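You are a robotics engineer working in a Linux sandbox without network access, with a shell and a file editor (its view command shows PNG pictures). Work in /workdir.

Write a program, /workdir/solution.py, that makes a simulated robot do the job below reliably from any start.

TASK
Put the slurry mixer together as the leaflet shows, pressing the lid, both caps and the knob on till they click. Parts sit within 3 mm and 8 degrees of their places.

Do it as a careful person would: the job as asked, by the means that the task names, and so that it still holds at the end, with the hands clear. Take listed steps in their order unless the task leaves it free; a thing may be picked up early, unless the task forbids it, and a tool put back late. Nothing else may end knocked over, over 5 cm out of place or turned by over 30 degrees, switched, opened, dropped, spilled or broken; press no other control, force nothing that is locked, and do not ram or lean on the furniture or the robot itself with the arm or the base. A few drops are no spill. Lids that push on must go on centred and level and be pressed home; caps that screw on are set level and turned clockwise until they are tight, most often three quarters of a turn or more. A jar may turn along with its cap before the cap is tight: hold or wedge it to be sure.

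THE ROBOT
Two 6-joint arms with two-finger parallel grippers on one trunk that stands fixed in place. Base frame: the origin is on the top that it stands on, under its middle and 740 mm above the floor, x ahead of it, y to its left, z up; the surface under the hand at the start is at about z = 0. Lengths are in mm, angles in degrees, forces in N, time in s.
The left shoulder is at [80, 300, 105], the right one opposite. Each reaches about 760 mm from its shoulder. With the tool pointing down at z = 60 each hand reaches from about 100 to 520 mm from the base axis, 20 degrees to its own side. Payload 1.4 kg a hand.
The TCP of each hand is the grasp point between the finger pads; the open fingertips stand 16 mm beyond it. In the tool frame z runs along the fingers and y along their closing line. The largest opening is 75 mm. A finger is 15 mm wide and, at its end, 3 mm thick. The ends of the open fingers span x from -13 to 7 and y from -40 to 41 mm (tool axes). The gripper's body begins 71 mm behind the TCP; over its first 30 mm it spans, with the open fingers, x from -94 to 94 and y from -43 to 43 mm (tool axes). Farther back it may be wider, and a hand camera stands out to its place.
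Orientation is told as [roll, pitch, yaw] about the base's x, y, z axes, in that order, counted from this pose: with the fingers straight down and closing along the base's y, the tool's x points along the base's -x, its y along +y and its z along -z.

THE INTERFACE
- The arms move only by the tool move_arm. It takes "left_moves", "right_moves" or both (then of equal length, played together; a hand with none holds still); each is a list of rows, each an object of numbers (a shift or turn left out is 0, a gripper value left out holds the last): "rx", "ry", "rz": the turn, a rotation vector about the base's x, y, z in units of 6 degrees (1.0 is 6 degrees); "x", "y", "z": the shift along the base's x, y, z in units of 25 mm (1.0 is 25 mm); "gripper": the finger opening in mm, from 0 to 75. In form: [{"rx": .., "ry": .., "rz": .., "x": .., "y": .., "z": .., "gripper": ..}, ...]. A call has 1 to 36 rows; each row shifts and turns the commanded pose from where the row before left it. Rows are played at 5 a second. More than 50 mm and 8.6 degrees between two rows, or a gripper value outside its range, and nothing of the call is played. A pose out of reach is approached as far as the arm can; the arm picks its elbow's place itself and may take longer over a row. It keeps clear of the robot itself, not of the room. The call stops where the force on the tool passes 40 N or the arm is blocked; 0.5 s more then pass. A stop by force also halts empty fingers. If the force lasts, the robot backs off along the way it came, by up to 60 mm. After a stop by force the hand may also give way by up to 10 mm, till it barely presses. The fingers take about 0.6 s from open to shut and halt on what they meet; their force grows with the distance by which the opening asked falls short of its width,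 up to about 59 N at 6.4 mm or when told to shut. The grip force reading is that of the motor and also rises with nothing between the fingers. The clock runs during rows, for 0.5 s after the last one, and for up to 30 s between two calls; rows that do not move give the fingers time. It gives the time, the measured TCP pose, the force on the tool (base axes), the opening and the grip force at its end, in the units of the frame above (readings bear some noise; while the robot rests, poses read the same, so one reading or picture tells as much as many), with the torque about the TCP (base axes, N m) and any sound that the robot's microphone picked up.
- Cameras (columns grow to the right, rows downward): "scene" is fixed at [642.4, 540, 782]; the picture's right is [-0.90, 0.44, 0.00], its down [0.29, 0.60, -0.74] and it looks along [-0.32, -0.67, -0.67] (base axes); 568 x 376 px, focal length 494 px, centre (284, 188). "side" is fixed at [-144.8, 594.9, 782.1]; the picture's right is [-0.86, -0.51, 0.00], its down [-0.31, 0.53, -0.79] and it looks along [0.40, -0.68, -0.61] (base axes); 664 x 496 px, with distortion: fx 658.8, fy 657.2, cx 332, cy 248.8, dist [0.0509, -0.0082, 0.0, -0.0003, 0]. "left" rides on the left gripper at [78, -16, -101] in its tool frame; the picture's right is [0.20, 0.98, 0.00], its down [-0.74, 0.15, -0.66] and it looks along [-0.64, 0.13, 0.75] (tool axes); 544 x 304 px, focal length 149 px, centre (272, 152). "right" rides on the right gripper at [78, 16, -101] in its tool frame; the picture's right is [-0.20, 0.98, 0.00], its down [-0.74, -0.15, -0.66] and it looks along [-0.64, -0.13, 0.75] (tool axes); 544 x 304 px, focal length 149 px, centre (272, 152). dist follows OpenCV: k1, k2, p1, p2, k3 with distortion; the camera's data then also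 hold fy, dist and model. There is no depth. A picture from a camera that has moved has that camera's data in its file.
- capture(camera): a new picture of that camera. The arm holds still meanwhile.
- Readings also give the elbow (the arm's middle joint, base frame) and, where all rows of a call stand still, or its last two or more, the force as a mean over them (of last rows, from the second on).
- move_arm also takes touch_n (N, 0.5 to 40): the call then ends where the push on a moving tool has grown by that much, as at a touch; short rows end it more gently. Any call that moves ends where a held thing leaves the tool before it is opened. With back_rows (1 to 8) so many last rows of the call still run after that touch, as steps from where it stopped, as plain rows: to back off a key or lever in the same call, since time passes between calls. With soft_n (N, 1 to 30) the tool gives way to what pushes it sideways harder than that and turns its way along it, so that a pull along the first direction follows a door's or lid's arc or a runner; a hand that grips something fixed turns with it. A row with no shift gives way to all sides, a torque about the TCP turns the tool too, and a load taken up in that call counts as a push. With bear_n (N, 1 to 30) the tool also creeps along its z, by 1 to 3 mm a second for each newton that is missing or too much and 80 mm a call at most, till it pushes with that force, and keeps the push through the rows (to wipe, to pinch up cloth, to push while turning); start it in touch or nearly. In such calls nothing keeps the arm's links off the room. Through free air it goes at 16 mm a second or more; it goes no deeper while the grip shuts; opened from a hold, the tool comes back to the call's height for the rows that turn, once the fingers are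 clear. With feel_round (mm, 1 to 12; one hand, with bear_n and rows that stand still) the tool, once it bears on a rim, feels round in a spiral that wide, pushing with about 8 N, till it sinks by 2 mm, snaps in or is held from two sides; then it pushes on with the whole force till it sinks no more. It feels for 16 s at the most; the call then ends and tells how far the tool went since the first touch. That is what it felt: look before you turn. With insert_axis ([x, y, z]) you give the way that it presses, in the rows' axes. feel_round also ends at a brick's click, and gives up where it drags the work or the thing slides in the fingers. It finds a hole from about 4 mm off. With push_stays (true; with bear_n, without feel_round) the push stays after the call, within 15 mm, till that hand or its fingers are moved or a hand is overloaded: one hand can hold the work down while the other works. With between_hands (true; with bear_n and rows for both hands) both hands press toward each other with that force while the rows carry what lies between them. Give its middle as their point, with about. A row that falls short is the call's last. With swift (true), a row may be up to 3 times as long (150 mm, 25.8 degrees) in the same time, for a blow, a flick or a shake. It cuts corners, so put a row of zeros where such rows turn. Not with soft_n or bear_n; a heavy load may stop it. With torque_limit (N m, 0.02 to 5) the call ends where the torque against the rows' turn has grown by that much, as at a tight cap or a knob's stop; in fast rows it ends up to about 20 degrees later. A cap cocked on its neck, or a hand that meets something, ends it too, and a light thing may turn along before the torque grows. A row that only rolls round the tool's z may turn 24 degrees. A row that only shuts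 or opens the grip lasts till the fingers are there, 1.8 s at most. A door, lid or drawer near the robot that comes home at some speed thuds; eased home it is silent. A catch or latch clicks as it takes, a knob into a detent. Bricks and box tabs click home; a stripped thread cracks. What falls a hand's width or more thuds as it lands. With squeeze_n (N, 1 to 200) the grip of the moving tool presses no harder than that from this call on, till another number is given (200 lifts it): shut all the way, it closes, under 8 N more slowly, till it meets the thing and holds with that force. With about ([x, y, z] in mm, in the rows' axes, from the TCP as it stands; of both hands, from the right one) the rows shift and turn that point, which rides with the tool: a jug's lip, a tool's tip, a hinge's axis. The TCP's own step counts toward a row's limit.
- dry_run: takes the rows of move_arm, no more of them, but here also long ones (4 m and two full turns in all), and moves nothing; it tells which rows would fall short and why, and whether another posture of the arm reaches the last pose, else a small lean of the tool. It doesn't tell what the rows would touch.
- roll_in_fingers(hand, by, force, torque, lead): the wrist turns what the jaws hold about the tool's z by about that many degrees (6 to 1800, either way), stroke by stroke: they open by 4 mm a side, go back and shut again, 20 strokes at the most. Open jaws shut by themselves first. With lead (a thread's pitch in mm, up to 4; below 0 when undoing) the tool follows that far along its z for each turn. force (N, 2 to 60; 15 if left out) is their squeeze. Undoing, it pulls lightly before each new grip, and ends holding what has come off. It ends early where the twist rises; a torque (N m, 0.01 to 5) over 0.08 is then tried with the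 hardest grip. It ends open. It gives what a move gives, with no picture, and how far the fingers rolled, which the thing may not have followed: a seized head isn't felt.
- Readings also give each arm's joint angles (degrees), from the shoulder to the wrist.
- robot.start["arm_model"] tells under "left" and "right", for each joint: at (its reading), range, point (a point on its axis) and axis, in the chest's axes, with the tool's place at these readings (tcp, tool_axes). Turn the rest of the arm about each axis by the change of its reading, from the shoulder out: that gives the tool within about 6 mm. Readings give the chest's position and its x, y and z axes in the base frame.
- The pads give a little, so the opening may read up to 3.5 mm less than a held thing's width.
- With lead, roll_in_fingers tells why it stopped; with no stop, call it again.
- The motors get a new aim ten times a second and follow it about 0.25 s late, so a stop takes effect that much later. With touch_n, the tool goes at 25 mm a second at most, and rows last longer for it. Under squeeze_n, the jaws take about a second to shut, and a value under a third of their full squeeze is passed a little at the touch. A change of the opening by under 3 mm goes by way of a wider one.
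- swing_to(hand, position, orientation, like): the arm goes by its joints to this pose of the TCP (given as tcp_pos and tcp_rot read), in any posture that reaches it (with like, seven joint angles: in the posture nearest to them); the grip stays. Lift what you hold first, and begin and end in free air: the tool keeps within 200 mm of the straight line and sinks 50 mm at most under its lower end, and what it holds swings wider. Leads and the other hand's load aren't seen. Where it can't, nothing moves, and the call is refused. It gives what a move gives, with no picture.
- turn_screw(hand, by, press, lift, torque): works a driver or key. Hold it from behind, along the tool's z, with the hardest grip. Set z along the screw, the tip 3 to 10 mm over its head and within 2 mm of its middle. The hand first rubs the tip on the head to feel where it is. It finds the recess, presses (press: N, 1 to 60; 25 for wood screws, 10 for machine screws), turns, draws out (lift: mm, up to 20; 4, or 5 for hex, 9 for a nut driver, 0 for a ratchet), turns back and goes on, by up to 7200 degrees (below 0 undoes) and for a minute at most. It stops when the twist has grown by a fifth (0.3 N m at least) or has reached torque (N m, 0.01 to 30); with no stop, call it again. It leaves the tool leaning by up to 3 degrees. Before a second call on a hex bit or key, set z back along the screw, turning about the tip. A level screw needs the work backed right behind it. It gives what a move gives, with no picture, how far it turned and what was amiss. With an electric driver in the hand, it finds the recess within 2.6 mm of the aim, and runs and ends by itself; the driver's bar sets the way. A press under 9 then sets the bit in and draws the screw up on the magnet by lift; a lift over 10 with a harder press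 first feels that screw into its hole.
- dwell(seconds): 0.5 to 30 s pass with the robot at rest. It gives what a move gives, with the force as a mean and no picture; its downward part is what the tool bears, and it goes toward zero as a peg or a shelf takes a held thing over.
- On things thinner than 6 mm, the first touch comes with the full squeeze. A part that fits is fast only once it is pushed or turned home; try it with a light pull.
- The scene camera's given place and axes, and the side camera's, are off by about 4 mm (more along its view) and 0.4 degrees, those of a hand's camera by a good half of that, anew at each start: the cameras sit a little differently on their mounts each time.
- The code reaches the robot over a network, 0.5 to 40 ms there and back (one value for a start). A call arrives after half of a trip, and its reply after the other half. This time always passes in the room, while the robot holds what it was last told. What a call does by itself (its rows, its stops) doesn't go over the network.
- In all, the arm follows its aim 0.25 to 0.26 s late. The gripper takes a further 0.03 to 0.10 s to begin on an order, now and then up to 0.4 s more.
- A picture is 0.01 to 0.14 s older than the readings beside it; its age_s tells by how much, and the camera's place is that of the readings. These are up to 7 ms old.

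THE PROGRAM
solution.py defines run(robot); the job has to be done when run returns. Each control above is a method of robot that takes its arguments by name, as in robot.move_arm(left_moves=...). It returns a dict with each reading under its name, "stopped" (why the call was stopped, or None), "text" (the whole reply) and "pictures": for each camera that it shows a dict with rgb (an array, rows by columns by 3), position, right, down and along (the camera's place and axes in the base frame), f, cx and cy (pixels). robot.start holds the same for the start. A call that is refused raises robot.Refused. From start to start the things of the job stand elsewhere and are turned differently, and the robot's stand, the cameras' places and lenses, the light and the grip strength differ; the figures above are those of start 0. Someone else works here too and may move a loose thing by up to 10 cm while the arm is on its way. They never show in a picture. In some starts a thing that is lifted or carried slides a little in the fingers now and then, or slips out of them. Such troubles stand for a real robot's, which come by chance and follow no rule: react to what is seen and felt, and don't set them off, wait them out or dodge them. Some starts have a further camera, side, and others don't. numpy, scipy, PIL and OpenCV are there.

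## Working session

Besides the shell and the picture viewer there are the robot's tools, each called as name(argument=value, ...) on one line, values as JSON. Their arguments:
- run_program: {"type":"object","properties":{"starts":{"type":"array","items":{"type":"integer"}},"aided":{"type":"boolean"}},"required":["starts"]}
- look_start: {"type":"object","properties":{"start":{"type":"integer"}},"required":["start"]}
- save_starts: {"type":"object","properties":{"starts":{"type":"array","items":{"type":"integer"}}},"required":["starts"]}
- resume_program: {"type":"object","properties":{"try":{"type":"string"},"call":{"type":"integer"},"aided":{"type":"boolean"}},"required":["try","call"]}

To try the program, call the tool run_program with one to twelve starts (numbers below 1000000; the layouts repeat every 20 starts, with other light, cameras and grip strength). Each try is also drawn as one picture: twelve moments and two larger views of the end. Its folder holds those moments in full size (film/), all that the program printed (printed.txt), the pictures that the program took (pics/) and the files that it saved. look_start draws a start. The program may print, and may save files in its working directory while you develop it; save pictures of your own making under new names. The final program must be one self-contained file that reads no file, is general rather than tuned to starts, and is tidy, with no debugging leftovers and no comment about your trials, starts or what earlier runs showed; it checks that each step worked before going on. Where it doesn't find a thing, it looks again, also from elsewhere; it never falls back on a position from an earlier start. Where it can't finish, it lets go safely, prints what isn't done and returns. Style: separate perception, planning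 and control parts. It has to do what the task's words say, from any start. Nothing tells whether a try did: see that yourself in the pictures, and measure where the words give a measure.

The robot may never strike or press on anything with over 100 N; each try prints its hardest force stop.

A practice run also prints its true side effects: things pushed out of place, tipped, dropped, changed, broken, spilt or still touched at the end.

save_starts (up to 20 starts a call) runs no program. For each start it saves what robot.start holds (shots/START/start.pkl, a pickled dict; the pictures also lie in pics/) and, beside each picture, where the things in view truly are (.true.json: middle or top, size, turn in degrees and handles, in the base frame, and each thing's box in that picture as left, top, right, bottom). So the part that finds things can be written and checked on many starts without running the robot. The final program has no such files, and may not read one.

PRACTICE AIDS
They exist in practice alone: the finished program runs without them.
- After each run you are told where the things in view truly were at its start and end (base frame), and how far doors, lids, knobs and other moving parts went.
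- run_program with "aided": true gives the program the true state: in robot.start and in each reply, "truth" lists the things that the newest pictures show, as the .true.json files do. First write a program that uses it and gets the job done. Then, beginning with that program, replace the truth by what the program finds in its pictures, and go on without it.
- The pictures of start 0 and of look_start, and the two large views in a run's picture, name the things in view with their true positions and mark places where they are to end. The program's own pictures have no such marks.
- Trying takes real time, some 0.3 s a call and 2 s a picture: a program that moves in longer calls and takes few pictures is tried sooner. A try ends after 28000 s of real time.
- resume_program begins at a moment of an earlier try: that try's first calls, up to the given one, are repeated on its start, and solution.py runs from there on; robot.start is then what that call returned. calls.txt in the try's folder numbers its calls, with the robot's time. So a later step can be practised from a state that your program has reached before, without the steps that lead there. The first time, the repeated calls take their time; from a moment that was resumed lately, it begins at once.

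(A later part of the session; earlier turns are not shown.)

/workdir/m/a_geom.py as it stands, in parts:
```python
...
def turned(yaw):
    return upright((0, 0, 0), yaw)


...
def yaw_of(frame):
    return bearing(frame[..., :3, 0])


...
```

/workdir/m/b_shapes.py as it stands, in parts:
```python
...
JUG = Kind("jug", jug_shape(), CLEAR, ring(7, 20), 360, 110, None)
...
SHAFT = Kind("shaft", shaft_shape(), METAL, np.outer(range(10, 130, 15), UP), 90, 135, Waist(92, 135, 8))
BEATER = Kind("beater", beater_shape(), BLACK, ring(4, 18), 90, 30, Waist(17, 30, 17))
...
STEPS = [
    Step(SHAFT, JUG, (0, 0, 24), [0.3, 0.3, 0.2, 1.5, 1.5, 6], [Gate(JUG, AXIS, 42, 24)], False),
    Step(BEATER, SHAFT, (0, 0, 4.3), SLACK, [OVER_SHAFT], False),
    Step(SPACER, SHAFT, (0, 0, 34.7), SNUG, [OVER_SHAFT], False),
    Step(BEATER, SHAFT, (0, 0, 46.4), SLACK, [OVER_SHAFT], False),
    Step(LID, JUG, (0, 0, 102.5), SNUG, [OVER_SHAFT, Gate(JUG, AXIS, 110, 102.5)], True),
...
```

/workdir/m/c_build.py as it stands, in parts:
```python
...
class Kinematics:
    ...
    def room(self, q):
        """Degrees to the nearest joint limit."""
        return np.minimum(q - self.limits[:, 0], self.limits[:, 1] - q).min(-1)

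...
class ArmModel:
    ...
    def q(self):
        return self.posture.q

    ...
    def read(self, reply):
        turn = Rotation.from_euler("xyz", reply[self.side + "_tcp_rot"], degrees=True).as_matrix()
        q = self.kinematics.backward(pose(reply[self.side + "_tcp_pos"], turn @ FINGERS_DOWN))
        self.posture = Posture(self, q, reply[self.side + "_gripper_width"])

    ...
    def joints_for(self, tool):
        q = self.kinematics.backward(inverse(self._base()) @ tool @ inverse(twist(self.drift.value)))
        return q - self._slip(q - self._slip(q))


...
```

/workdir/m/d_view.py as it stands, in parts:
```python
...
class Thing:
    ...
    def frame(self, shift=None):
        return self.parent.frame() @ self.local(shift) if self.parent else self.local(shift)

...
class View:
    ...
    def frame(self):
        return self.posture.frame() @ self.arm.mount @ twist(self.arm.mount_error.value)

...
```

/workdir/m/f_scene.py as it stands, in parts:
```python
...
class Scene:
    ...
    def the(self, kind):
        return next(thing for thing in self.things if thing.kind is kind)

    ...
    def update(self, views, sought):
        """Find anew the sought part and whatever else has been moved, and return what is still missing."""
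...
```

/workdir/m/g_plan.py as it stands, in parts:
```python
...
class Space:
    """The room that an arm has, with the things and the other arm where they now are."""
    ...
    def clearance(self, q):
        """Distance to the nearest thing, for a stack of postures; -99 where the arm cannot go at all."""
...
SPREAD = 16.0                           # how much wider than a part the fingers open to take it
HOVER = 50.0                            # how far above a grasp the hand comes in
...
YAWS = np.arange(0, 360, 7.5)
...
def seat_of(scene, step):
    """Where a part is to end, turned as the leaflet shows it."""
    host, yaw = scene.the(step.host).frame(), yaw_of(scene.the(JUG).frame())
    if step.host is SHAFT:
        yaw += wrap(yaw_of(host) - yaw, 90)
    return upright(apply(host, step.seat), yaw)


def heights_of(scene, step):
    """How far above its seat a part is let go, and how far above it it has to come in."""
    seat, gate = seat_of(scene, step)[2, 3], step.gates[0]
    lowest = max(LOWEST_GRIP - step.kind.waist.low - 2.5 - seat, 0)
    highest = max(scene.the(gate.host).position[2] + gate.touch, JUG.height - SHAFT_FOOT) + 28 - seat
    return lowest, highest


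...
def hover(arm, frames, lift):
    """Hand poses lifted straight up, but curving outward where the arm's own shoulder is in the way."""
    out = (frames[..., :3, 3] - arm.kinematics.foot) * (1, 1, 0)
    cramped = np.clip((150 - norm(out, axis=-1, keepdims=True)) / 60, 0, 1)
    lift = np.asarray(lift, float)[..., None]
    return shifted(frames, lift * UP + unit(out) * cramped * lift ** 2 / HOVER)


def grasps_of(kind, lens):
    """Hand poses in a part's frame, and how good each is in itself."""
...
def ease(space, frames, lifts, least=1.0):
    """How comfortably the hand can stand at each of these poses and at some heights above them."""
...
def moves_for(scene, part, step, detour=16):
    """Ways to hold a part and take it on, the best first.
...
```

View /workdir/runs/033_start7700/film.png

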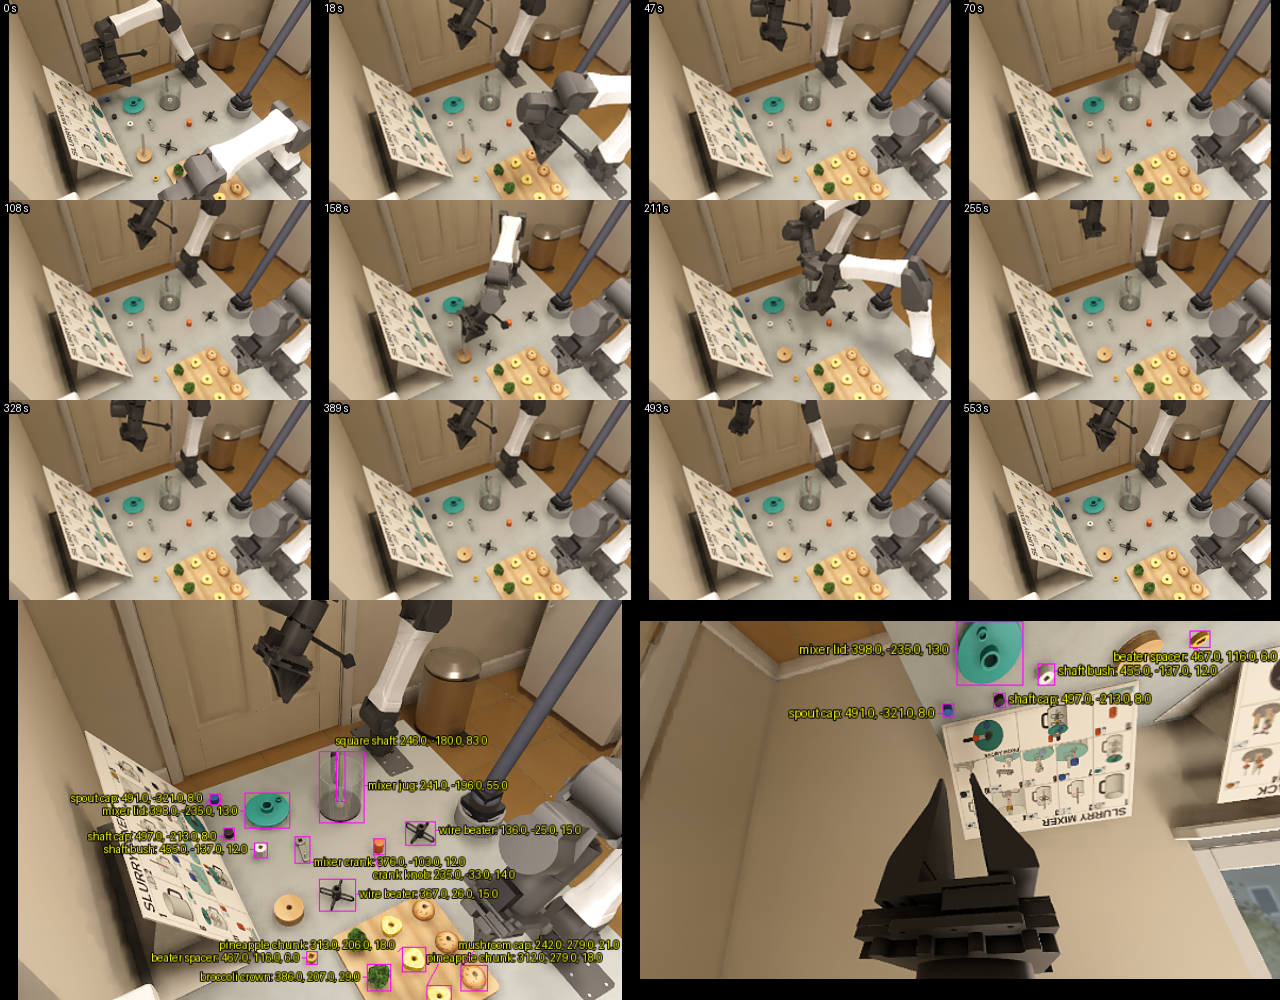

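```bash
cd /workdir && cat m/b_shapes.py | sed -n 120,225p; cat > off.py <<'E'
import pickle,glob,numpy as np,sys
G={}
exec(''.join(open(f).read() for f in sorted(glob.glob('/workdir/m/[a-z]_*.py'))),G)
class R: pass
def load(run,call):
    _,ST,S=pickle.load(open(f'/workdir/runs/{run}/snaps.pkl','rb'))
    if call is None: return ST
    G['_RESUME']=(ST[call],S); r=R(); r.start=S; r.Refused=Exception
    G['_REC']=R(); G['_REC'].log=[0]
    return G['_restore'](r)
globals().update({k:v for k,v in G.items() if not k.startswith('__')})
E
cat > t1.py <<'E'
from off import *
job=load('034_start7700',98); s=job.scene
print(s.right.kinematics.limits, s.right.kinematics.foot,[e.value for e in s.right.errors])
step=STEPS[1]
for part in [t for t in s.things if t.kind is BEATER]:
    arm, seat = s.right, seat_of(s, step)
    space = Space(s, arm, [part.kind.waist.width + spread for spread in (-2, SPREAD)], [part])
    lowest, highest = heights_of(s, step)
    seats = seat @ turned(YAWS[YAWS % (part.kind.period or 7.5) == 0])
    grasps, merit = grasps_of(part.kind, arm.mount[:3, 3])
    print(part.position, len(grasps), lowest, highest, yaw_of(seat), yaw_of(s.the(JUG).frame()))
    for h in (lowest+8,highest):
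        e=ease(space, seats @ grasps[:, None], (h,)); print(h,(e>-99).sum(), e.max())
    e=ease(space, seats @ grasps[:, None], (lowest+8,highest))
    for g,k in zip(*np.nonzero(e>-99)):
        if k: continue
        F=seats[k]@grasps[g]; q=arm.joints_for(hover(arm,F,[lowest+8,highest]))
        print(round(e[g,k],1),round(yaw_of(F)+180),round(-np.degrees(np.arcsin(F[2,0]))),q.round(),space.clearance(q).round(1),arm.kinematics.room(q).round(1))
    t=ease(space, part.frame() @ grasps, (0, HOVER / 2, HOVER)); print('taking',(t>-99).sum(),t.max())
    mv=moves_for(s,part,step); print(len(mv),sum(m.final for m in mv))
E
timeout 300 python3 t1.py
```

```text
def shaft_shape():
    shaft = Shape().drum(4.0, SHAFT_FOOT + 0.6, 0.3).drum(8.6, 0.3, 4.2)
    bar = 4 * np.sqrt(2) * heading(np.arange(45, 360, 90))
    tip = 0.45 * bar + SHAFT_TOP * UP
    for corner, end in zip(bar, tip):
        shoulder = corner + (SHAFT_TOP - 4) * UP
        shaft.line(corner + 5 * UP, corner + 90 * UP).line(corner + 90 * UP, shoulder).line(shoulder, end)
    shaft.solid(np.r_[bar + 4 * UP, bar + (SHAFT_TOP - 4) * UP, tip])
    return shaft.square(3.6, SHAFT_TOP).bulk(5.5, 0, SHAFT_TOP)


def beater_shape():
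    beater = Shape().drum(8.5, 0.8, 29.8).square(SQUARE_HOLE, 29.8)
    bend = [(26.3 + 7.75 * x, 9.5 + 7.75 * z) for x, z, _ in heading(np.arange(-90, 91, 30))]
    loop = [(10, 2.0), *bend, (10, 17.0)]
    for arm in heading(np.arange(0, 360, 90)):
        for (r0, z0), (r1, z1) in zip(loop, loop[1:]):
            beater.line(r0 * arm + z0 * UP, r1 * arm + z1 * UP, 1.8)
        for r in (14, 23, 33):
            beater.bulk(2 + r / 16, 0, 18.5, r * arm[:2])
    return beater


def crank_shape():
    crank = Shape().drum(10.7, 0.8, 12.0).square(SQUARE_HOLE, 12.0).drum(2.8, 7.5, 24.0, CRANK_PIN)
    for z in (0.8, 7.5):
        crank.line((10, 7, z), (43.3, 7, z)).line((10, -7, z), (43.3, -7, z))
        crank.circle(7, z, (43.3, 0), (-90, 90))
    for x in (16, 25, 34, 43):
        crank.bulk(7.5, 0, 7.5, (x, 0))
    end = 7 * heading(np.arange(-90, 91, 30)) + (43.3, 0, 0)
    return crank.prism(np.r_[end, [(0, 7, 0), (0, -7, 0)]], 0.8, 7.5)


def lid_shape():
    lid = Shape().drum(48.6, 6.6, 12.2).drum(14.0, 12.2, 24.9).circle(9.3, 24.9)
    return lid.drum(6.4, 12.2, 18.7, SPOUT).circle(4.6, 18.7, SPOUT).bulk(44.5, 0, 7)


# Ranges of hue, saturation and brightness, with the table's colour taken as white.
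Paint = namedtuple("Paint", "hue saturation brightness")
ANY_HUE = (0, 360)
CLEAR = Paint(ANY_HUE, (0, 1), (0, 9))
BLACK = Paint(ANY_HUE, (0, 0.35), (0, 0.68))
WHITE = Paint(ANY_HUE, (0, 0.2), (0.75, 9))
METAL = Paint(ANY_HUE, (0, 0.3), (0.2, 9))
WOOD = Paint((22, 40), (0.25, 0.62), (0.55, 9))
TEAL = Paint((160, 195), (0.35, 1), (0.15, 9))
BLUE = Paint((208, 238), (0.35, 1), (0.2, 9))
ORANGE = Paint((8, 26), (0.48, 1), (0.4, 9))
YELLOW = Paint((35, 54), (0.42, 1), (0.35, 9))

# Where a part is held: between which heights, how wide it is there, and about which upright line.
Waist = namedtuple("Waist", "low high width at", defaults=[AXIS])
# core: points that show the paint from any side. period: the turn after which it looks the same.
Kind = make_dataclass("Kind", "name shape paint core period height waist".split(), eq=False)


def ring(radius, z):
    return radius * heading(np.arange(0, 360, 45)) + z * UP


JUG = Kind("jug", jug_shape(), CLEAR, ring(7, 20), 360, 110, None)
STAND = Kind("shaft stand", Shape().drum(27.9, 0.8, 21.5), WOOD, ring(20, 15), 0, 22, None)
SHAFT = Kind("shaft", shaft_shape(), METAL, np.outer(range(10, 130, 15), UP), 90, 135, Waist(92, 135, 8))
BEATER = Kind("beater", beater_shape(), BLACK, ring(4, 18), 90, 30, Waist(17, 30, 17))
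SPACER = Kind("spacer", Shape().drum(8.7, 0.8, 11.8).square(SQUARE_HOLE, 11.8),
              YELLOW, ring(6, 5), 90, 12, Waist(0, 12, 17))
LID = Kind("lid", lid_shape(), TEAL, ring(25, 10), 360, 26, Waist(12, 26, 28))
SPOUT_CAP = Kind("spout cap", Shape().drum(10.35, 0.8, 14.2), BLUE, ring(5, 8), 0, 15, Waist(0, 15, 21))
BUSH = Kind("bush", Shape().drum(8.85, 0.8, 14.0).drum(12.3, 14.0, 23.4).square(SQUARE_HOLE, 23.4),
            WHITE, ring(8.5, 20), 90, 24, Waist(12.5, 24, 24))
CRANK = Kind("crank", crank_shape(), METAL, ring(3, 4) + (25, 0, 0), 360, 24, Waist(7.5, 24, 6, CRANK_PIN))
SHAFT_CAP = Kind("shaft cap", Shape().drum(10.15, 0.8, 14.1), BLACK, ring(5, 8), 0, 15, Waist(0, 15, 21))
KNOB = Kind("knob", Shape().drum(10.6, 0.8, 26.4), ORANGE, ring(5, 14), 0, 28, Waist(8, 28, 22))
# The leans at which the parts that tumble easily can come to rest after a fall, as far as their outlines differ.
TUMBLES = {SPACER: [90], BUSH: [75, 90, 180], SPOUT_CAP: [90], SHAFT_CAP: [90], KNOB: [90]}

# A gate is a place where a part has to be lined up: on which part's axis, and from
# which height to which the part's own origin then goes down there.
Gate = namedtuple("Gate", "host at touch through")
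# seat: the part's place in its host's frame. play: how far it can be off that once it sits.
Step = namedtuple("Step", "kind host seat play gates clicks")
SNUG = [0.15, 0.15, 0.3, 0.3, 0.3, 1.5]
SLACK = [0.15, 0.15, 0.3, 0.3, 0.3, 4.0]
OVER_SHAFT = Gate(SHAFT, AXIS, SHAFT_TOP, SHAFT_TOP - 16)
STEPS = [
    Step(SHAFT, JUG, (0, 0, 24), [0.3, 0.3, 0.2, 1.5, 1.5, 6], [Gate(JUG, AXIS, 42, 24)], False),
    Step(BEATER, SHAFT, (0, 0, 4.3), SLACK, [OVER_SHAFT], False),
    Step(SPACER, SHAFT, (0, 0, 34.7), SNUG, [OVER_SHAFT], False),
    Step(BEATER, SHAFT, (0, 0, 46.4), SLACK, [OVER_SHAFT], False),
    Step(LID, JUG, (0, 0, 102.5), SNUG, [OVER_SHAFT, Gate(JUG, AXIS, 110, 102.5)], True),
    Step(SPOUT_CAP, LID, (*SPOUT, 12.5), SNUG, [Gate(LID, SPOUT, 19, 12.5)], True),
    Step(BUSH, SHAFT, (0, 0, 90.5), SNUG, [OVER_SHAFT, Gate(LID, AXIS, 25, 12)], False),
    Step(CRANK, SHAFT, (0, 0, 114.5), [0.2, 0.2, 0.3, 0.5, 3, 2], [Gate(SHAFT, AXIS, SHAFT_TOP, 115)], False),
    Step(SHAFT_CAP, SHAFT, (0, 0, 126.5), SNUG, [Gate(SHAFT, AXIS, SHAFT_TOP, 127)], True),
    Step(KNOB, CRANK, (*CRANK_PIN, 7.5), SNUG, [Gate(CRANK, CRANK_PIN, 24, 8)], True),
]


[[-148.  173.]
 [ -88.  118.]
 [  24.  175.]
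 [ -88.   88.]
 [   2.  178.]
 [-118.  118.]] [  60. -300.    0.] [array([ 3.39, -0.49, -3.27,  0.3 , -0.86, -0.16]), array([-0.21, -0.1 ,  0.74,  0.95, -1.3 , -0.11]), array([0.24, 0.05, 0.14]), array([ 1.77, -0.6 ,  1.1 , -0.08,  0.04, -0.09])]
[131.65 -24.94   0.  ] 380 47.16312097053168 158.7000182407042 -106.45484174493708 -105.7966826655408
55.16312097053168 880 -2.6051017908599903
158.7000182407042 172 24.959993657625898
-3.1 29 15 [[ 35. -16. 118.  62.  93.   6.]
 [ 35. -11.  90.  85.  93.   6.]] [ 1.5 38.6] [25.7  2.8]
-2.8 36 15 [[ 35. -16. 118.  62.  91.  -2.]
 [ 35. -11.  90.  85.  91.  -2.]] [ 1.5 36.1] [25.8  2.9]
-2.9 44 15 [[ 35. -16. 118.  62.  89.  -9.]
 [ 34. -11.  90.  85.  89.  -9.]] [ 1.5 35.3] [25.6  2.7]
-4.3 14 20 [[ 37. -20. 121.  60.  99.  22.]
 [ 37. -15.  93.  82.  99.  22.]] [ 1.4 47.9] [28.4  5.9]
-4.0 21 20 [[ 36. -21. 121.  59.  96.  14.]
 [ 36. -15.  93.  81.  96.  14.]] [ 1.4 44.8] [29.1  6.7]
-3.6 29 20 [[ 35. -21. 122.  58.  93.   6.]
 [ 35. -15.  94.  81.  93.   6.]] [ 1.4 40.8] [29.6  7.1]
-3.2 36 20 [[ 35. -21. 122.  58.  90.  -2.]
 [ 34. -15.  94.  81.  90.  -2.]] [ 1.4 38.2] [29.7  7.2]
-3.4 44 20 [[ 34. -21. 122.  59.  88.  -9.]
 [ 34. -15.  94.  81.  88.  -9.]] [ 1.4 37.4] [29.4  7. ]
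-3.8 14 25 [[ 39. -25. 125.  56. 101.  23.]
 [ 38. -19.  97.  78. 101.  23.]] [ 1.5 48. ] [31.8  9.8]
-3.4 21 25 [[ 37. -26. 125.  55.  98.  15.]
 [ 37. -20.  97.  77.  98.  15.]] [ 1.5 46.4] [32.8 10.9]
-3.0 29 25 [[ 36. -26. 126.  55.  94.   7.]
 [ 36. -20.  98.  76.  94.   6.]] [ 1.5 42.3] [33.4 11.5]
-2.6 36 25 [[ 34. -26. 126.  54.  90.  -2.]
 [ 34. -20.  98.  76.  90.  -2.]] [ 1.5 39.7] [33.5 11.7]
-2.9 44 25 [[ 33. -26. 125.  55.  86. -10.]
 [ 33. -20.  98.  77.  86. -10.]] [ 1.5 38.9] [33.2 11.3]
-4.7 14 30 [[ 41. -29. 128.  53. 104.  24.]
 [ 41. -23. 101.  74. 104.  24.]] [ 1.3 48.1] [35.2 13.8]
-4.3 21 30 [[ 39. -30. 129.  51. 100.  15.]
 [ 39. -24. 102.  73.  99.  15.]] [ 1.3 47.4] [36.5 15.2]
-3.8 29 30 [[ 36. -31. 130.  51.  95.   7.]
 [ 36. -25. 102.  72.  95.   7.]] [ 1.4 43.2] [37.2 16. ]
-3.3 36 30 [[ 34. -31. 130.  51.  90.  -2.]
 [ 34. -25. 102.  72.  90.  -2.]] [ 1.4 40.5] [37.4 16.1]
-3.6 44 30 [[ 32. -31. 129.  51.  85. -10.]
 [ 32. -25. 102.  72.  85. -10.]] [ 1.4 39.7] [37.  15.7]
-4.7 14 35 [[ 43. -34. 132.  49. 107.  25.]
 [ 43. -27. 105.  70. 107.  25.]] [ 1.4 48.1] [38.6 17.7]
-4.1 21 35 [[ 40. -35. 133.  48. 102.  16.]
 [ 40. -29. 106.  69. 102.  16.]] [ 1.4 47.6] [40.1 19.5]
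-3.5 29 35 [[ 37. -36. 134.  47.  96.   7.]
 [ 37. -29. 106.  68.  96.   7.]] [ 1.4 43.3] [41.  20.4]
-3.0 36 35 [[ 34. -36. 134.  47.  90.  -2.]
 [ 34. -30. 106.  67.  90.  -2.]] [ 1.4 40.6] [41.2 20.6]
-3.4 44 35 [[ 31. -36. 133.  47.  84. -11.]
 [ 31. -29. 106.  68.  84. -11.]] [ 1.4 39.8] [40.7 20.1]
-5.0 14 40 [[ 46. -38. 136.  46. 111.  26.]
 [ 46. -32. 109.  66. 111.  26.]] [ 1.4 48.1] [39.2 21.6]
-4.4 21 40 [[ 42. -40. 137.  44. 104.  17.]
 [ 42. -33. 110.  64. 104.  16.]] [ 1.4 47. ] [38.1 23.7]
-3.7 29 40 [[ 38. -41. 138.  43.  97.   7.]
 [ 38. -34. 111.  63.  97.   7.]] [ 1.4 42.7] [37.4 24.9]
-3.1 36 40 [[ 34. -42. 138.  43.  89.  -2.]
 [ 34. -34. 111.  63.  89.  -2.]] [ 1.4 39.9] [37.3 25.2]
-3.6 44 40 [[ 30. -41. 137.  44.  82. -11.]
 [ 29. -34. 110.  63.  82. -11.]] [ 1.4 39.1] [37.6 24.5]
-5.2 14 45 [[ 49. -43. 140.  43. 115.  27.]
 [ 49. -36. 113.  63. 115.  26.]] [ 1.4 48.1] [35.5 25.5]
-4.5 21 45 [[ 44. -45. 141.  41. 107.  17.]
 [ 44. -38. 114.  60. 107.  17.]] [ 1.4 45.6] [34.1 28. ]
-3.7 29 45 [[ 39. -47. 142.  40.  98.   8.]
 [ 39. -39. 115.  59.  98.   7.]] [ 1.4 41.2] [33.4 29.4]
-3.1 36 45 [[ 34. -47. 142.  39.  89.  -2.]
 [ 33. -39. 115.  58.  89.  -2.]] [ 1.4 38.5] [33.2 29.8]
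-3.7 44 45 [[ 28. -46. 141.  40.  80. -11.]
 [ 28. -38. 115.  59.  80. -11.]] [ 1.4 37.7] [33.6 28.9]
-5.4 14 50 [[ 52. -47. 143.  40. 119.  28.]
 [ 52. -40. 117.  59. 119.  27.]] [ 1.4 48.1] [31.7 29.3]
-4.6 21 50 [[ 47. -50. 145.  37. 110.  17.]
 [ 46. -42. 118.  56. 110.  17.]] [ 1.4 43.2] [30.1 32.3]
-3.7 29 50 [[ 40. -52. 146.  36. 100.   8.]
 [ 40. -44. 119.  54. 100.   7.]] [ 1.4 38.9] [29.3 34. ]
-3.0 36 50 [[ 33. -53. 146.  36.  89.  -2.]
 [ 33. -44. 120.  54.  89.  -2.]] [ 1.4 36.2] [29.1 34.3]
-3.7 44 50 [[ 26. -52. 145.  37.  78. -11.]
 [ 26. -43. 119.  55.  78. -11.]] [ 1.5 35.5] [29.5 33.4]
-5.4 14 55 [[ 56. -51. 147.  37. 124.  28.]
 [ 56. -44. 121.  55. 124.  28.]] [ 1.5 45.4] [27.9 33.2]
-4.6 21 55 [[ 50. -55. 149.  34. 114.  18.]
 [ 49. -47. 123.  51. 113.  17.]] [ 1.5 40. ] [26.1 36.7]
-3.6 29 55 [[ 42. -58. 150.  33. 101.   8.]
 [ 41. -49. 124.  49. 101.   8.]] [ 1.5 35.8] [25.2 38.5]
taking 160 24.96324451214974
381 61
[362.7   25.98   0.  ] 380 47.16312097053168 158.7000182407042 -106.45484174493708 -105.7966826655408
55.16312097053168 880 -2.6051017908599903
158.7000182407042 172 24.959993657625898
-3.1 29 15 [[ 35. -16. 118.  62.  93.   6.]
 [ 35. -11.  90.  85.  93.   6.]] [ 1.5 38.6] [25.7  2.8]
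-2.8 36 15 [[ 35. -16. 118.  62.  91.  -2.]
 [ 35. -11.  90.  85.  91.  -2.]] [ 1.5 36.1] [25.8  2.9]
-2.9 44 15 [[ 35. -16. 118.  62.  89.  -9.]
 [ 34. -11.  90.  85.  89.  -9.]] [ 1.5 35.3] [25.6  2.7]
-4.3 14 20 [[ 37. -20. 121.  60.  99.  22.]
 [ 37. -15.  93.  82.  99.  22.]] [ 1.4 47.9] [28.4  5.9]
-4.0 21 20 [[ 36. -21. 121.  59.  96.  14.]
 [ 36. -15.  93.  81.  96.  14.]] [ 1.4 44.8] [29.1  6.7]
-3.6 29 20 [[ 35. -21. 122.  58.  93.   6.]
 [ 35. -15.  94.  81.  93.   6.]] [ 1.4 40.8] [29.6  7.1]
-3.2 36 20 [[ 35. -21. 122.  58.  90.  -2.]
 [ 34. -15.  94.  81.  90.  -2.]] [ 1.4 38.2] [29.7  7.2]
-3.4 44 20 [[ 34. -21. 122.  59.  88.  -9.]
 [ 34. -15.  94.  81.  88.  -9.]] [ 1.4 37.4] [29.4  7. ]
-3.8 14 25 [[ 39. -25. 125.  56. 101.  23.]
 [ 38. -19.  97.  78. 101.  23.]] [ 1.5 48. ] [31.8  9.8]
-3.4 21 25 [[ 37. -26. 125.  55.  98.  15.]
 [ 37. -20.  97.  77.  98.  15.]] [ 1.5 46.4] [32.8 10.9]
-3.0 29 25 [[ 36. -26. 126.  55.  94.   7.]
 [ 36. -20.  98.  76.  94.   6.]] [ 1.5 42.3] [33.4 11.5]
-2.6 36 25 [[ 34. -26. 126.  54.  90.  -2.]
 [ 34. -20.  98.  76.  90.  -2.]] [ 1.5 39.7] [33.5 11.7]
-2.9 44 25 [[ 33. -26. 125.  55.  86. -10.]
 [ 33. -20.  98.  77.  86. -10.]] [ 1.5 38.9] [33.2 11.3]
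-4.7 14 30 [[ 41. -29. 128.  53. 104.  24.]
 [ 41. -23. 101.  74. 104.  24.]] [ 1.3 48.1] [35.2 13.8]
-4.3 21 30 [[ 39. -30. 129.  51. 100.  15.]
 [ 39. -24. 102.  73.  99.  15.]] [ 1.3 47.4] [36.5 15.2]
-3.8 29 30 [[ 36. -31. 130.  51.  95.   7.]
 [ 36. -25. 102.  72.  95.   7.]] [ 1.4 43.2] [37.2 16. ]
-3.3 36 30 [[ 34. -31. 130.  51.  90.  -2.]
 [ 34. -25. 102.  72.  90.  -2.]] [ 1.4 40.5] [37.4 16.1]
-3.6 44 30 [[ 32. -31. 129.  51.  85. -10.]
 [ 32. -25. 102.  72.  85. -10.]] [ 1.4 39.7] [37.  15.7]
-4.7 14 35 [[ 43. -34. 132.  49. 107.  25.]
 [ 43. -27. 105.  70. 107.  25.]] [ 1.4 48.1] [38.6 17.7]
-4.1 21 35 [[ 40. -35. 133.  48. 102.  16.]
 [ 40. -29. 106.  69. 102.  16.]] [ 1.4 47.6] [40.1 19.5]
-3.5 29 35 [[ 37. -36. 134.  47.  96.   7.]
 [ 37. -29. 106.  68.  96.   7.]] [ 1.4 43.3] [41.  20.4]
-3.0 36 35 [[ 34. -36. 134.  47.  90.  -2.]
 [ 34. -30. 106.  67.  90.  -2.]] [ 1.4 40.6] [41.2 20.6]
-3.4 44 35 [[ 31. -36. 133.  47.  84. -11.]
 [ 31. -29. 106.  68.  84. -11.]] [ 1.4 39.8] [40.7 20.1]
-5.0 14 40 [[ 46. -38. 136.  46. 111.  26.]
 [ 46. -32. 109.  66. 111.  26.]] [ 1.4 48.1] [39.2 21.6]
-4.4 21 40 [[ 42. -40. 137.  44. 104.  17.]
 [ 42. -33. 110.  64. 104.  16.]] [ 1.4 47. ] [38.1 23.7]
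-3.7 29 40 [[ 38. -41. 138.  43.  97.   7.]
 [ 38. -34. 111.  63.  97.   7.]] [ 1.4 42.7] [37.4 24.9]
-3.1 36 40 [[ 34. -42. 138.  43.  89.  -2.]
 [ 34. -34. 111.  63.  89.  -2.]] [ 1.4 39.9] [37.3 25.2]
-3.6 44 40 [[ 30. -41. 137.  44.  82. -11.]
 [ 29. -34. 110.  63.  82. -11.]] [ 1.4 39.1] [37.6 24.5]
-5.2 14 45 [[ 49. -43. 140.  43. 115.  27.]
 [ 49. -36. 113.  63. 115.  26.]] [ 1.4 48.1] [35.5 25.5]
-4.5 21 45 [[ 44. -45. 141.  41. 107.  17.]
 [ 44. -38. 114.  60. 107.  17.]] [ 1.4 45.6] [34.1 28. ]
-3.7 29 45 [[ 39. -47. 142.  40.  98.   8.]
 [ 39. -39. 115.  59.  98.   7.]] [ 1.4 41.2] [33.4 29.4]
-3.1 36 45 [[ 34. -47. 142.  39.  89.  -2.]
 [ 33. -39. 115.  58.  89.  -2.]] [ 1.4 38.5] [33.2 29.8]
-3.7 44 45 [[ 28. -46. 141.  40.  80. -11.]
 [ 28. -38. 115.  59.  80. -11.]] [ 1.4 37.7] [33.6 28.9]
-5.4 14 50 [[ 52. -47. 143.  40. 119.  28.]
 [ 52. -40. 117.  59. 119.  27.]] [ 1.4 48.1] [31.7 29.3]
-4.6 21 50 [[ 47. -50. 145.  37. 110.  17.]
 [ 46. -42. 118.  56. 110.  17.]] [ 1.4 43.2] [30.1 32.3]
-3.7 29 50 [[ 40. -52. 146.  36. 100.   8.]
 [ 40. -44. 119.  54. 100.   7.]] [ 1.4 38.9] [29.3 34. ]
-3.0 36 50 [[ 33. -53. 146.  36.  89.  -2.]
 [ 33. -44. 120.  54.  89.  -2.]] [ 1.4 36.2] [29.1 34.3]
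-3.7 44 50 [[ 26. -52. 145.  37.  78. -11.]
 [ 26. -43. 119.  55.  78. -11.]] [ 1.5 35.5] [29.5 33.4]
-5.4 14 55 [[ 56. -51. 147.  37. 124.  28.]
 [ 56. -44. 121.  55. 124.  28.]] [ 1.5 45.4] [27.9 33.2]
-4.6 21 55 [[ 50. -55. 149.  34. 114.  18.]
 [ 49. -47. 123.  51. 113.  17.]] [ 1.5 40. ] [26.1 36.7]
-3.6 29 55 [[ 42. -58. 150.  33. 101.   8.]
 [ 41. -49. 124.  49. 101.   8.]] [ 1.5 35.8] [25.2 38.5]
taking 118 24.27449980083823
310 74
```

```bash
cd /workdir && cat > t1.py <<'E'
from off import *
job=load('034_start7700',98); s=job.scene
step=STEPS[1]; part=s.the(BEATER); sh=s.the(SHAFT)
for lean in ((0,0),(1.5,0),(0,1.5),(2,2),(2,-2),(-2,2)):
    sh.shift.value[3:5]=lean
    mv=moves_for(s,part,step); print(lean,len(mv),sum(m.final for m in mv), mv and (round(mv[0].score,1), round(-np.degrees(np.arcsin((part.frame() @ mv[0].hold)[2, 0])))))
E
timeout 300 python3 t1.py; cat y2.py; for r in runs/032_* runs/034_*; do echo $r; grep "amiss" $r/notes.txt | sed 's/  */ /g; s/\.0\([],)]\)/\1/g; s/\[(\[[^]]*\], /(/g; s/, [0-9.]*, \[[^]]*\])\]/)/g' | cut -c1-150; done
```

```text
(0, 0) 381 61 (np.float64(23.4), 25)
(1.5, 0) 0 0 []
(0, 1.5) 0 0 []
(2, 2) 352 32 (np.float64(22.4), 25)
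(2, -2) 0 0 []
(-2, 2) 0 0 []
import pickle,sys,glob
def w(a): return (a+45)%90-45
for f in sorted(sum([glob.glob(f'runs/{p}*/log.pkl') for p in sys.argv[1:]],[])):
    L=pickle.load(open(f,'rb'))
    notes=open(f.replace('log.pkl','notes.txt')).read().split('\n')
    marks={int(n.split()[0]):n.split()[2] for n in notes if ' placed ' in n}
    last={};rows={k:[] for k in('b1','sp','b2')}
    for i,(n,k,o) in enumerate(L):
        cur={}
        for t in o.get('truth',[]):
            nm=t['name']
            if nm=='wire beater': nm+=('1' if 35<t['centre'][2]<50 else '2' if 80<t['centre'][2]<90 else 'x')
            cur[nm]=t
        if 'square shaft' in cur:
            for s,x in(('b1','wire beater1'),('sp','beater spacer'),('b2','wire beater2')):
                if x in cur and 35<cur[x]['centre'][2]<90: last[s]=w(cur[x]['yaw']-cur['square shaft']['yaw'])
        if i in marks:
            for s in last: rows[s].append(round(last[s]))
    if rows['b1']:
        def sq(v): return ' '.join(str(x) for x in v)
        big=max(abs(x) for v in rows.values() for x in v)
        print(f.split('/')[1],'max',big, *( [' | '+k+': '+sq(v) for k,v in rows.items()] if big>=5 else []))
runs/032_start140
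352 amiss -13.51 beaters [14, 12] [15, 14] (-94) (-107)
356 held amiss -13.89 (-94)
360 held amiss 1.90 (-108)
364 amiss 1.49 beaters [1, 0] [1, 0] (-108) (-107)
428 amiss 1.28 beaters [2, -4] [1, 0] (-108) (-107)
runs/032_start141
361 amiss -2.19 beaters [3, 2] [2, 1] (-89) (-90)
433 amiss 0.12 beaters [1, 1] [2, 1] (-90) (-90)
runs/032_start142
393 amiss -2.15 beaters [0, 4] [3, 4] (117) (114)
462 amiss -2.61 beaters [2, 1] [2, 3] (117) (114)
466 held amiss -1.99 (117)
469 held amiss -0.96 (115)
472 held amiss -0.28 (114)
476 amiss -0.56 beaters [2, 1] [2, 2] (114) (114)
runs/032_start143
341 amiss 1.01 beaters [-1, 2] [3, -1] (-89) (-90)
415 amiss -2.70 beaters [0, 3] [4, 0] (-88) (-90)
419 held amiss -3.27 (-87)
422 held amiss -0.20 (-90)
426 amiss -0.28 beaters [0, 3] [3, -1] (-90) (-90)
runs/032_start144
391 amiss -0.84 beaters [1, 1] [2, 1] (-99) (-100)
465 amiss -2.01 beaters [2, 1] [2, 1] (-98) (-100)
472 held amiss -2.06 (-98)
475 held amiss 0.10 (-100)
479 amiss -0.01 beaters [1, 1] [2, 1] (-100) (-100)
runs/032_start145
346 amiss 1.74 beaters [-6, -2] [-5, 5] (-95) (-94)
412 amiss -0.51 beaters [2, 0] [-4, 6] (-94) (-94)
runs/032_start146
366 amiss -2.05 beaters [3, 1] [3, 6] (-86) (-88)
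435 amiss -4.70 beaters [5, 6] [4, 7] (-84) (-88)
439 held amiss -4.65 (-84)
442 held amiss -0.00 (-89)
446 amiss -0.00 beaters [0, 2] [0, 2] (-88) (-88)
runs/032_start147
501 amiss -3.54 beaters [3, 3] [3, 3] (-158) (-160)
571 amiss -1.81 beaters [2, 2] [3, 3] (-158) (-160)
575 held amiss -1.95 (-158)
578 held amiss -0.46 (-160)
582 amiss -0.46 beaters [1, 1] [2, 2] (-160) (-160)
runs/032_start148
343 amiss -1.13 beaters [1, 0] [1, 0] (75) (74)
409 amiss -1.86 beaters [1, -1] [1, 0] (76) (74)
413 held amiss -1.35 (76)
416 held amiss -0.21 (74)
420 amiss -0.47 beaters [0, -2] [0, -1] (74) (74)
runs/032_start149
486 amiss -1.81 beaters [2, 2] [3, 2] (-89) (-92)
551 amiss -3.19 beaters [3, 2] [3, 3] (-88) (-92)
556 held amiss -2.84 (-88)
559 held amiss -0.54 (-91)
563 amiss -0.27 beaters [2, 0] [3, 2] (-91) (-92)
runs/032_start150
366 amiss -2.69 beaters [3, 2] [3, 3] (-84) (-87)
430 amiss -5.09 beaters [5, 4] [5, 5] (-82) (-87)
434 held amiss -5.43 (-81)
437 held amiss -0.01 (-87)
441 amiss -0.44 beaters [1, -1] [0, 0] (-87) (-87)
runs/032_start151
347 amiss -1.86 beaters [4, 0] [0, 3] (11) (9)
415 amiss -1.11 beaters [1, -1] [0, 3] (10) (9)
runs/034_start5215
408 amiss 0.56 beaters [0, 0] [-1, 0] (-92) (-90)
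472 amiss -0.55 beaters [4, 4] [3, 4] (-91) (-90)
runs/034_start7700
474 amiss -0.81 beaters [2, 3] [1, 2] (-105) (-106)
543 amiss -1.00 beaters [-1, 1] [-1, -1] (-105) (-106)
runs/034_start7701
474 amiss -4.21 beaters [7, 5] [6, 5] (-85) (-90)
540 amiss -8.51 beaters [9, 14] [6, 6] (-84) (-90)
547 held amiss -7.05 (-83)
550 held amiss -0.16 (-90)
554 amiss -0.34 beaters [0, 3] [2, 1] (-90) (-90)
```

```bash
cd /workdir && for r in 7701 5215; do tail -42 runs/033_start$r/calls.txt | awk '{printf "%s:%s:%s ", $1,$2,substr($4,1,3)}'; echo; ls runs/033_start$r/pics/*.png | tail -14 | xargs -n1 basename | tr '\n' ' '; echo; done; python3 - <<'E'
import glob,cv2,numpy as np
f=sorted(glob.glob('/workdir/runs/033_start7701/pics/*.png'))[-8:]
im=[cv2.imread(x) for x in f]
cv2.imwrite('/workdir/v/a.png',np.vstack([np.hstack(im[i:i+2]) for i in range(0,8,2)]))
E
```

```text
479:1180.2:mov 480:1181.9:mov 481:1181.9:cap 482:1181.9:cap 483:1184.0:mov 484:1187.3:mov 485:1187.3:cap 486:1187.3:cap 487:1193.6:mov 488:1200.9:mov 489:1202.7:mov 490:1202.7:cap 491:1202.7:cap 492:1208.4:mov 493:1208.4:cap 494:1208.4:cap 495:1213.9:mov 496:1213.9:cap 497:1213.9:cap 498:1216.1:mov 499:1219.4:mov 500:1219.4:cap 501:1219.4:cap 502:1224.8:mov 503:1232.1:mov 504:1234.0:mov 505:1234.0:cap 506:1234.1:cap 507:1239.2:mov 508:1239.2:cap 509:1239.2:cap 510:1243.0:mov 511:1243.0:cap 512:1243.0:cap 513:1245.1:mov 514:1248.4:mov 515:1248.4:cap 516:1248.4:cap 517:1249.0:dry 518:1255.2:mov 519:1255.2:dry 520:1258.7:mov 
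545_left.png 546_right.png 548_left.png 549_right.png 552_left.png 553_right.png 557_left.png 558_right.png 560_left.png 561_right.png 564_left.png 565_right.png 568_left.png 569_right.png 
492:1232.5:mov 493:1232.6:cap 494:1232.6:cap 495:1238.8:mov 496:1238.9:cap 497:1238.9:cap 498:1242.0:mov 499:1244.4:mov 500:1246.9:mov 501:1249.5:mov 502:1250.8:mov 503:1254.0:mov 504:1254.0:cap 505:1254.0:cap 506:1254.7:cap 507:1254.8:cap 508:1258.2:mov 509:1260.9:mov 510:1263.7:mov 511:1267.6:mov 512:1270.0:mov 513:1272.7:mov 514:1272.7:cap 515:1272.8:cap 516:1278.4:mov 517:1280.3:mov 518:1280.3:cap 519:1280.4:cap 520:1287.4:mov 521:1287.4:cap 522:1287.5:cap 523:1291.3:mov 524:1291.3:cap 525:1291.3:cap 526:1293.6:mov 527:1296.8:mov 528:1296.8:cap 529:1296.8:cap 530:1297.7:dry 531:1303.1:mov 532:1303.1:dry 533:1307.1:mov 
556_left.png 557_right.png 558_left.png 559_right.png 566_left.png 567_right.png 570_left.png 571_right.png 573_left.png 574_right.png 576_left.png 577_right.png 580_left.png 581_right.png 
```

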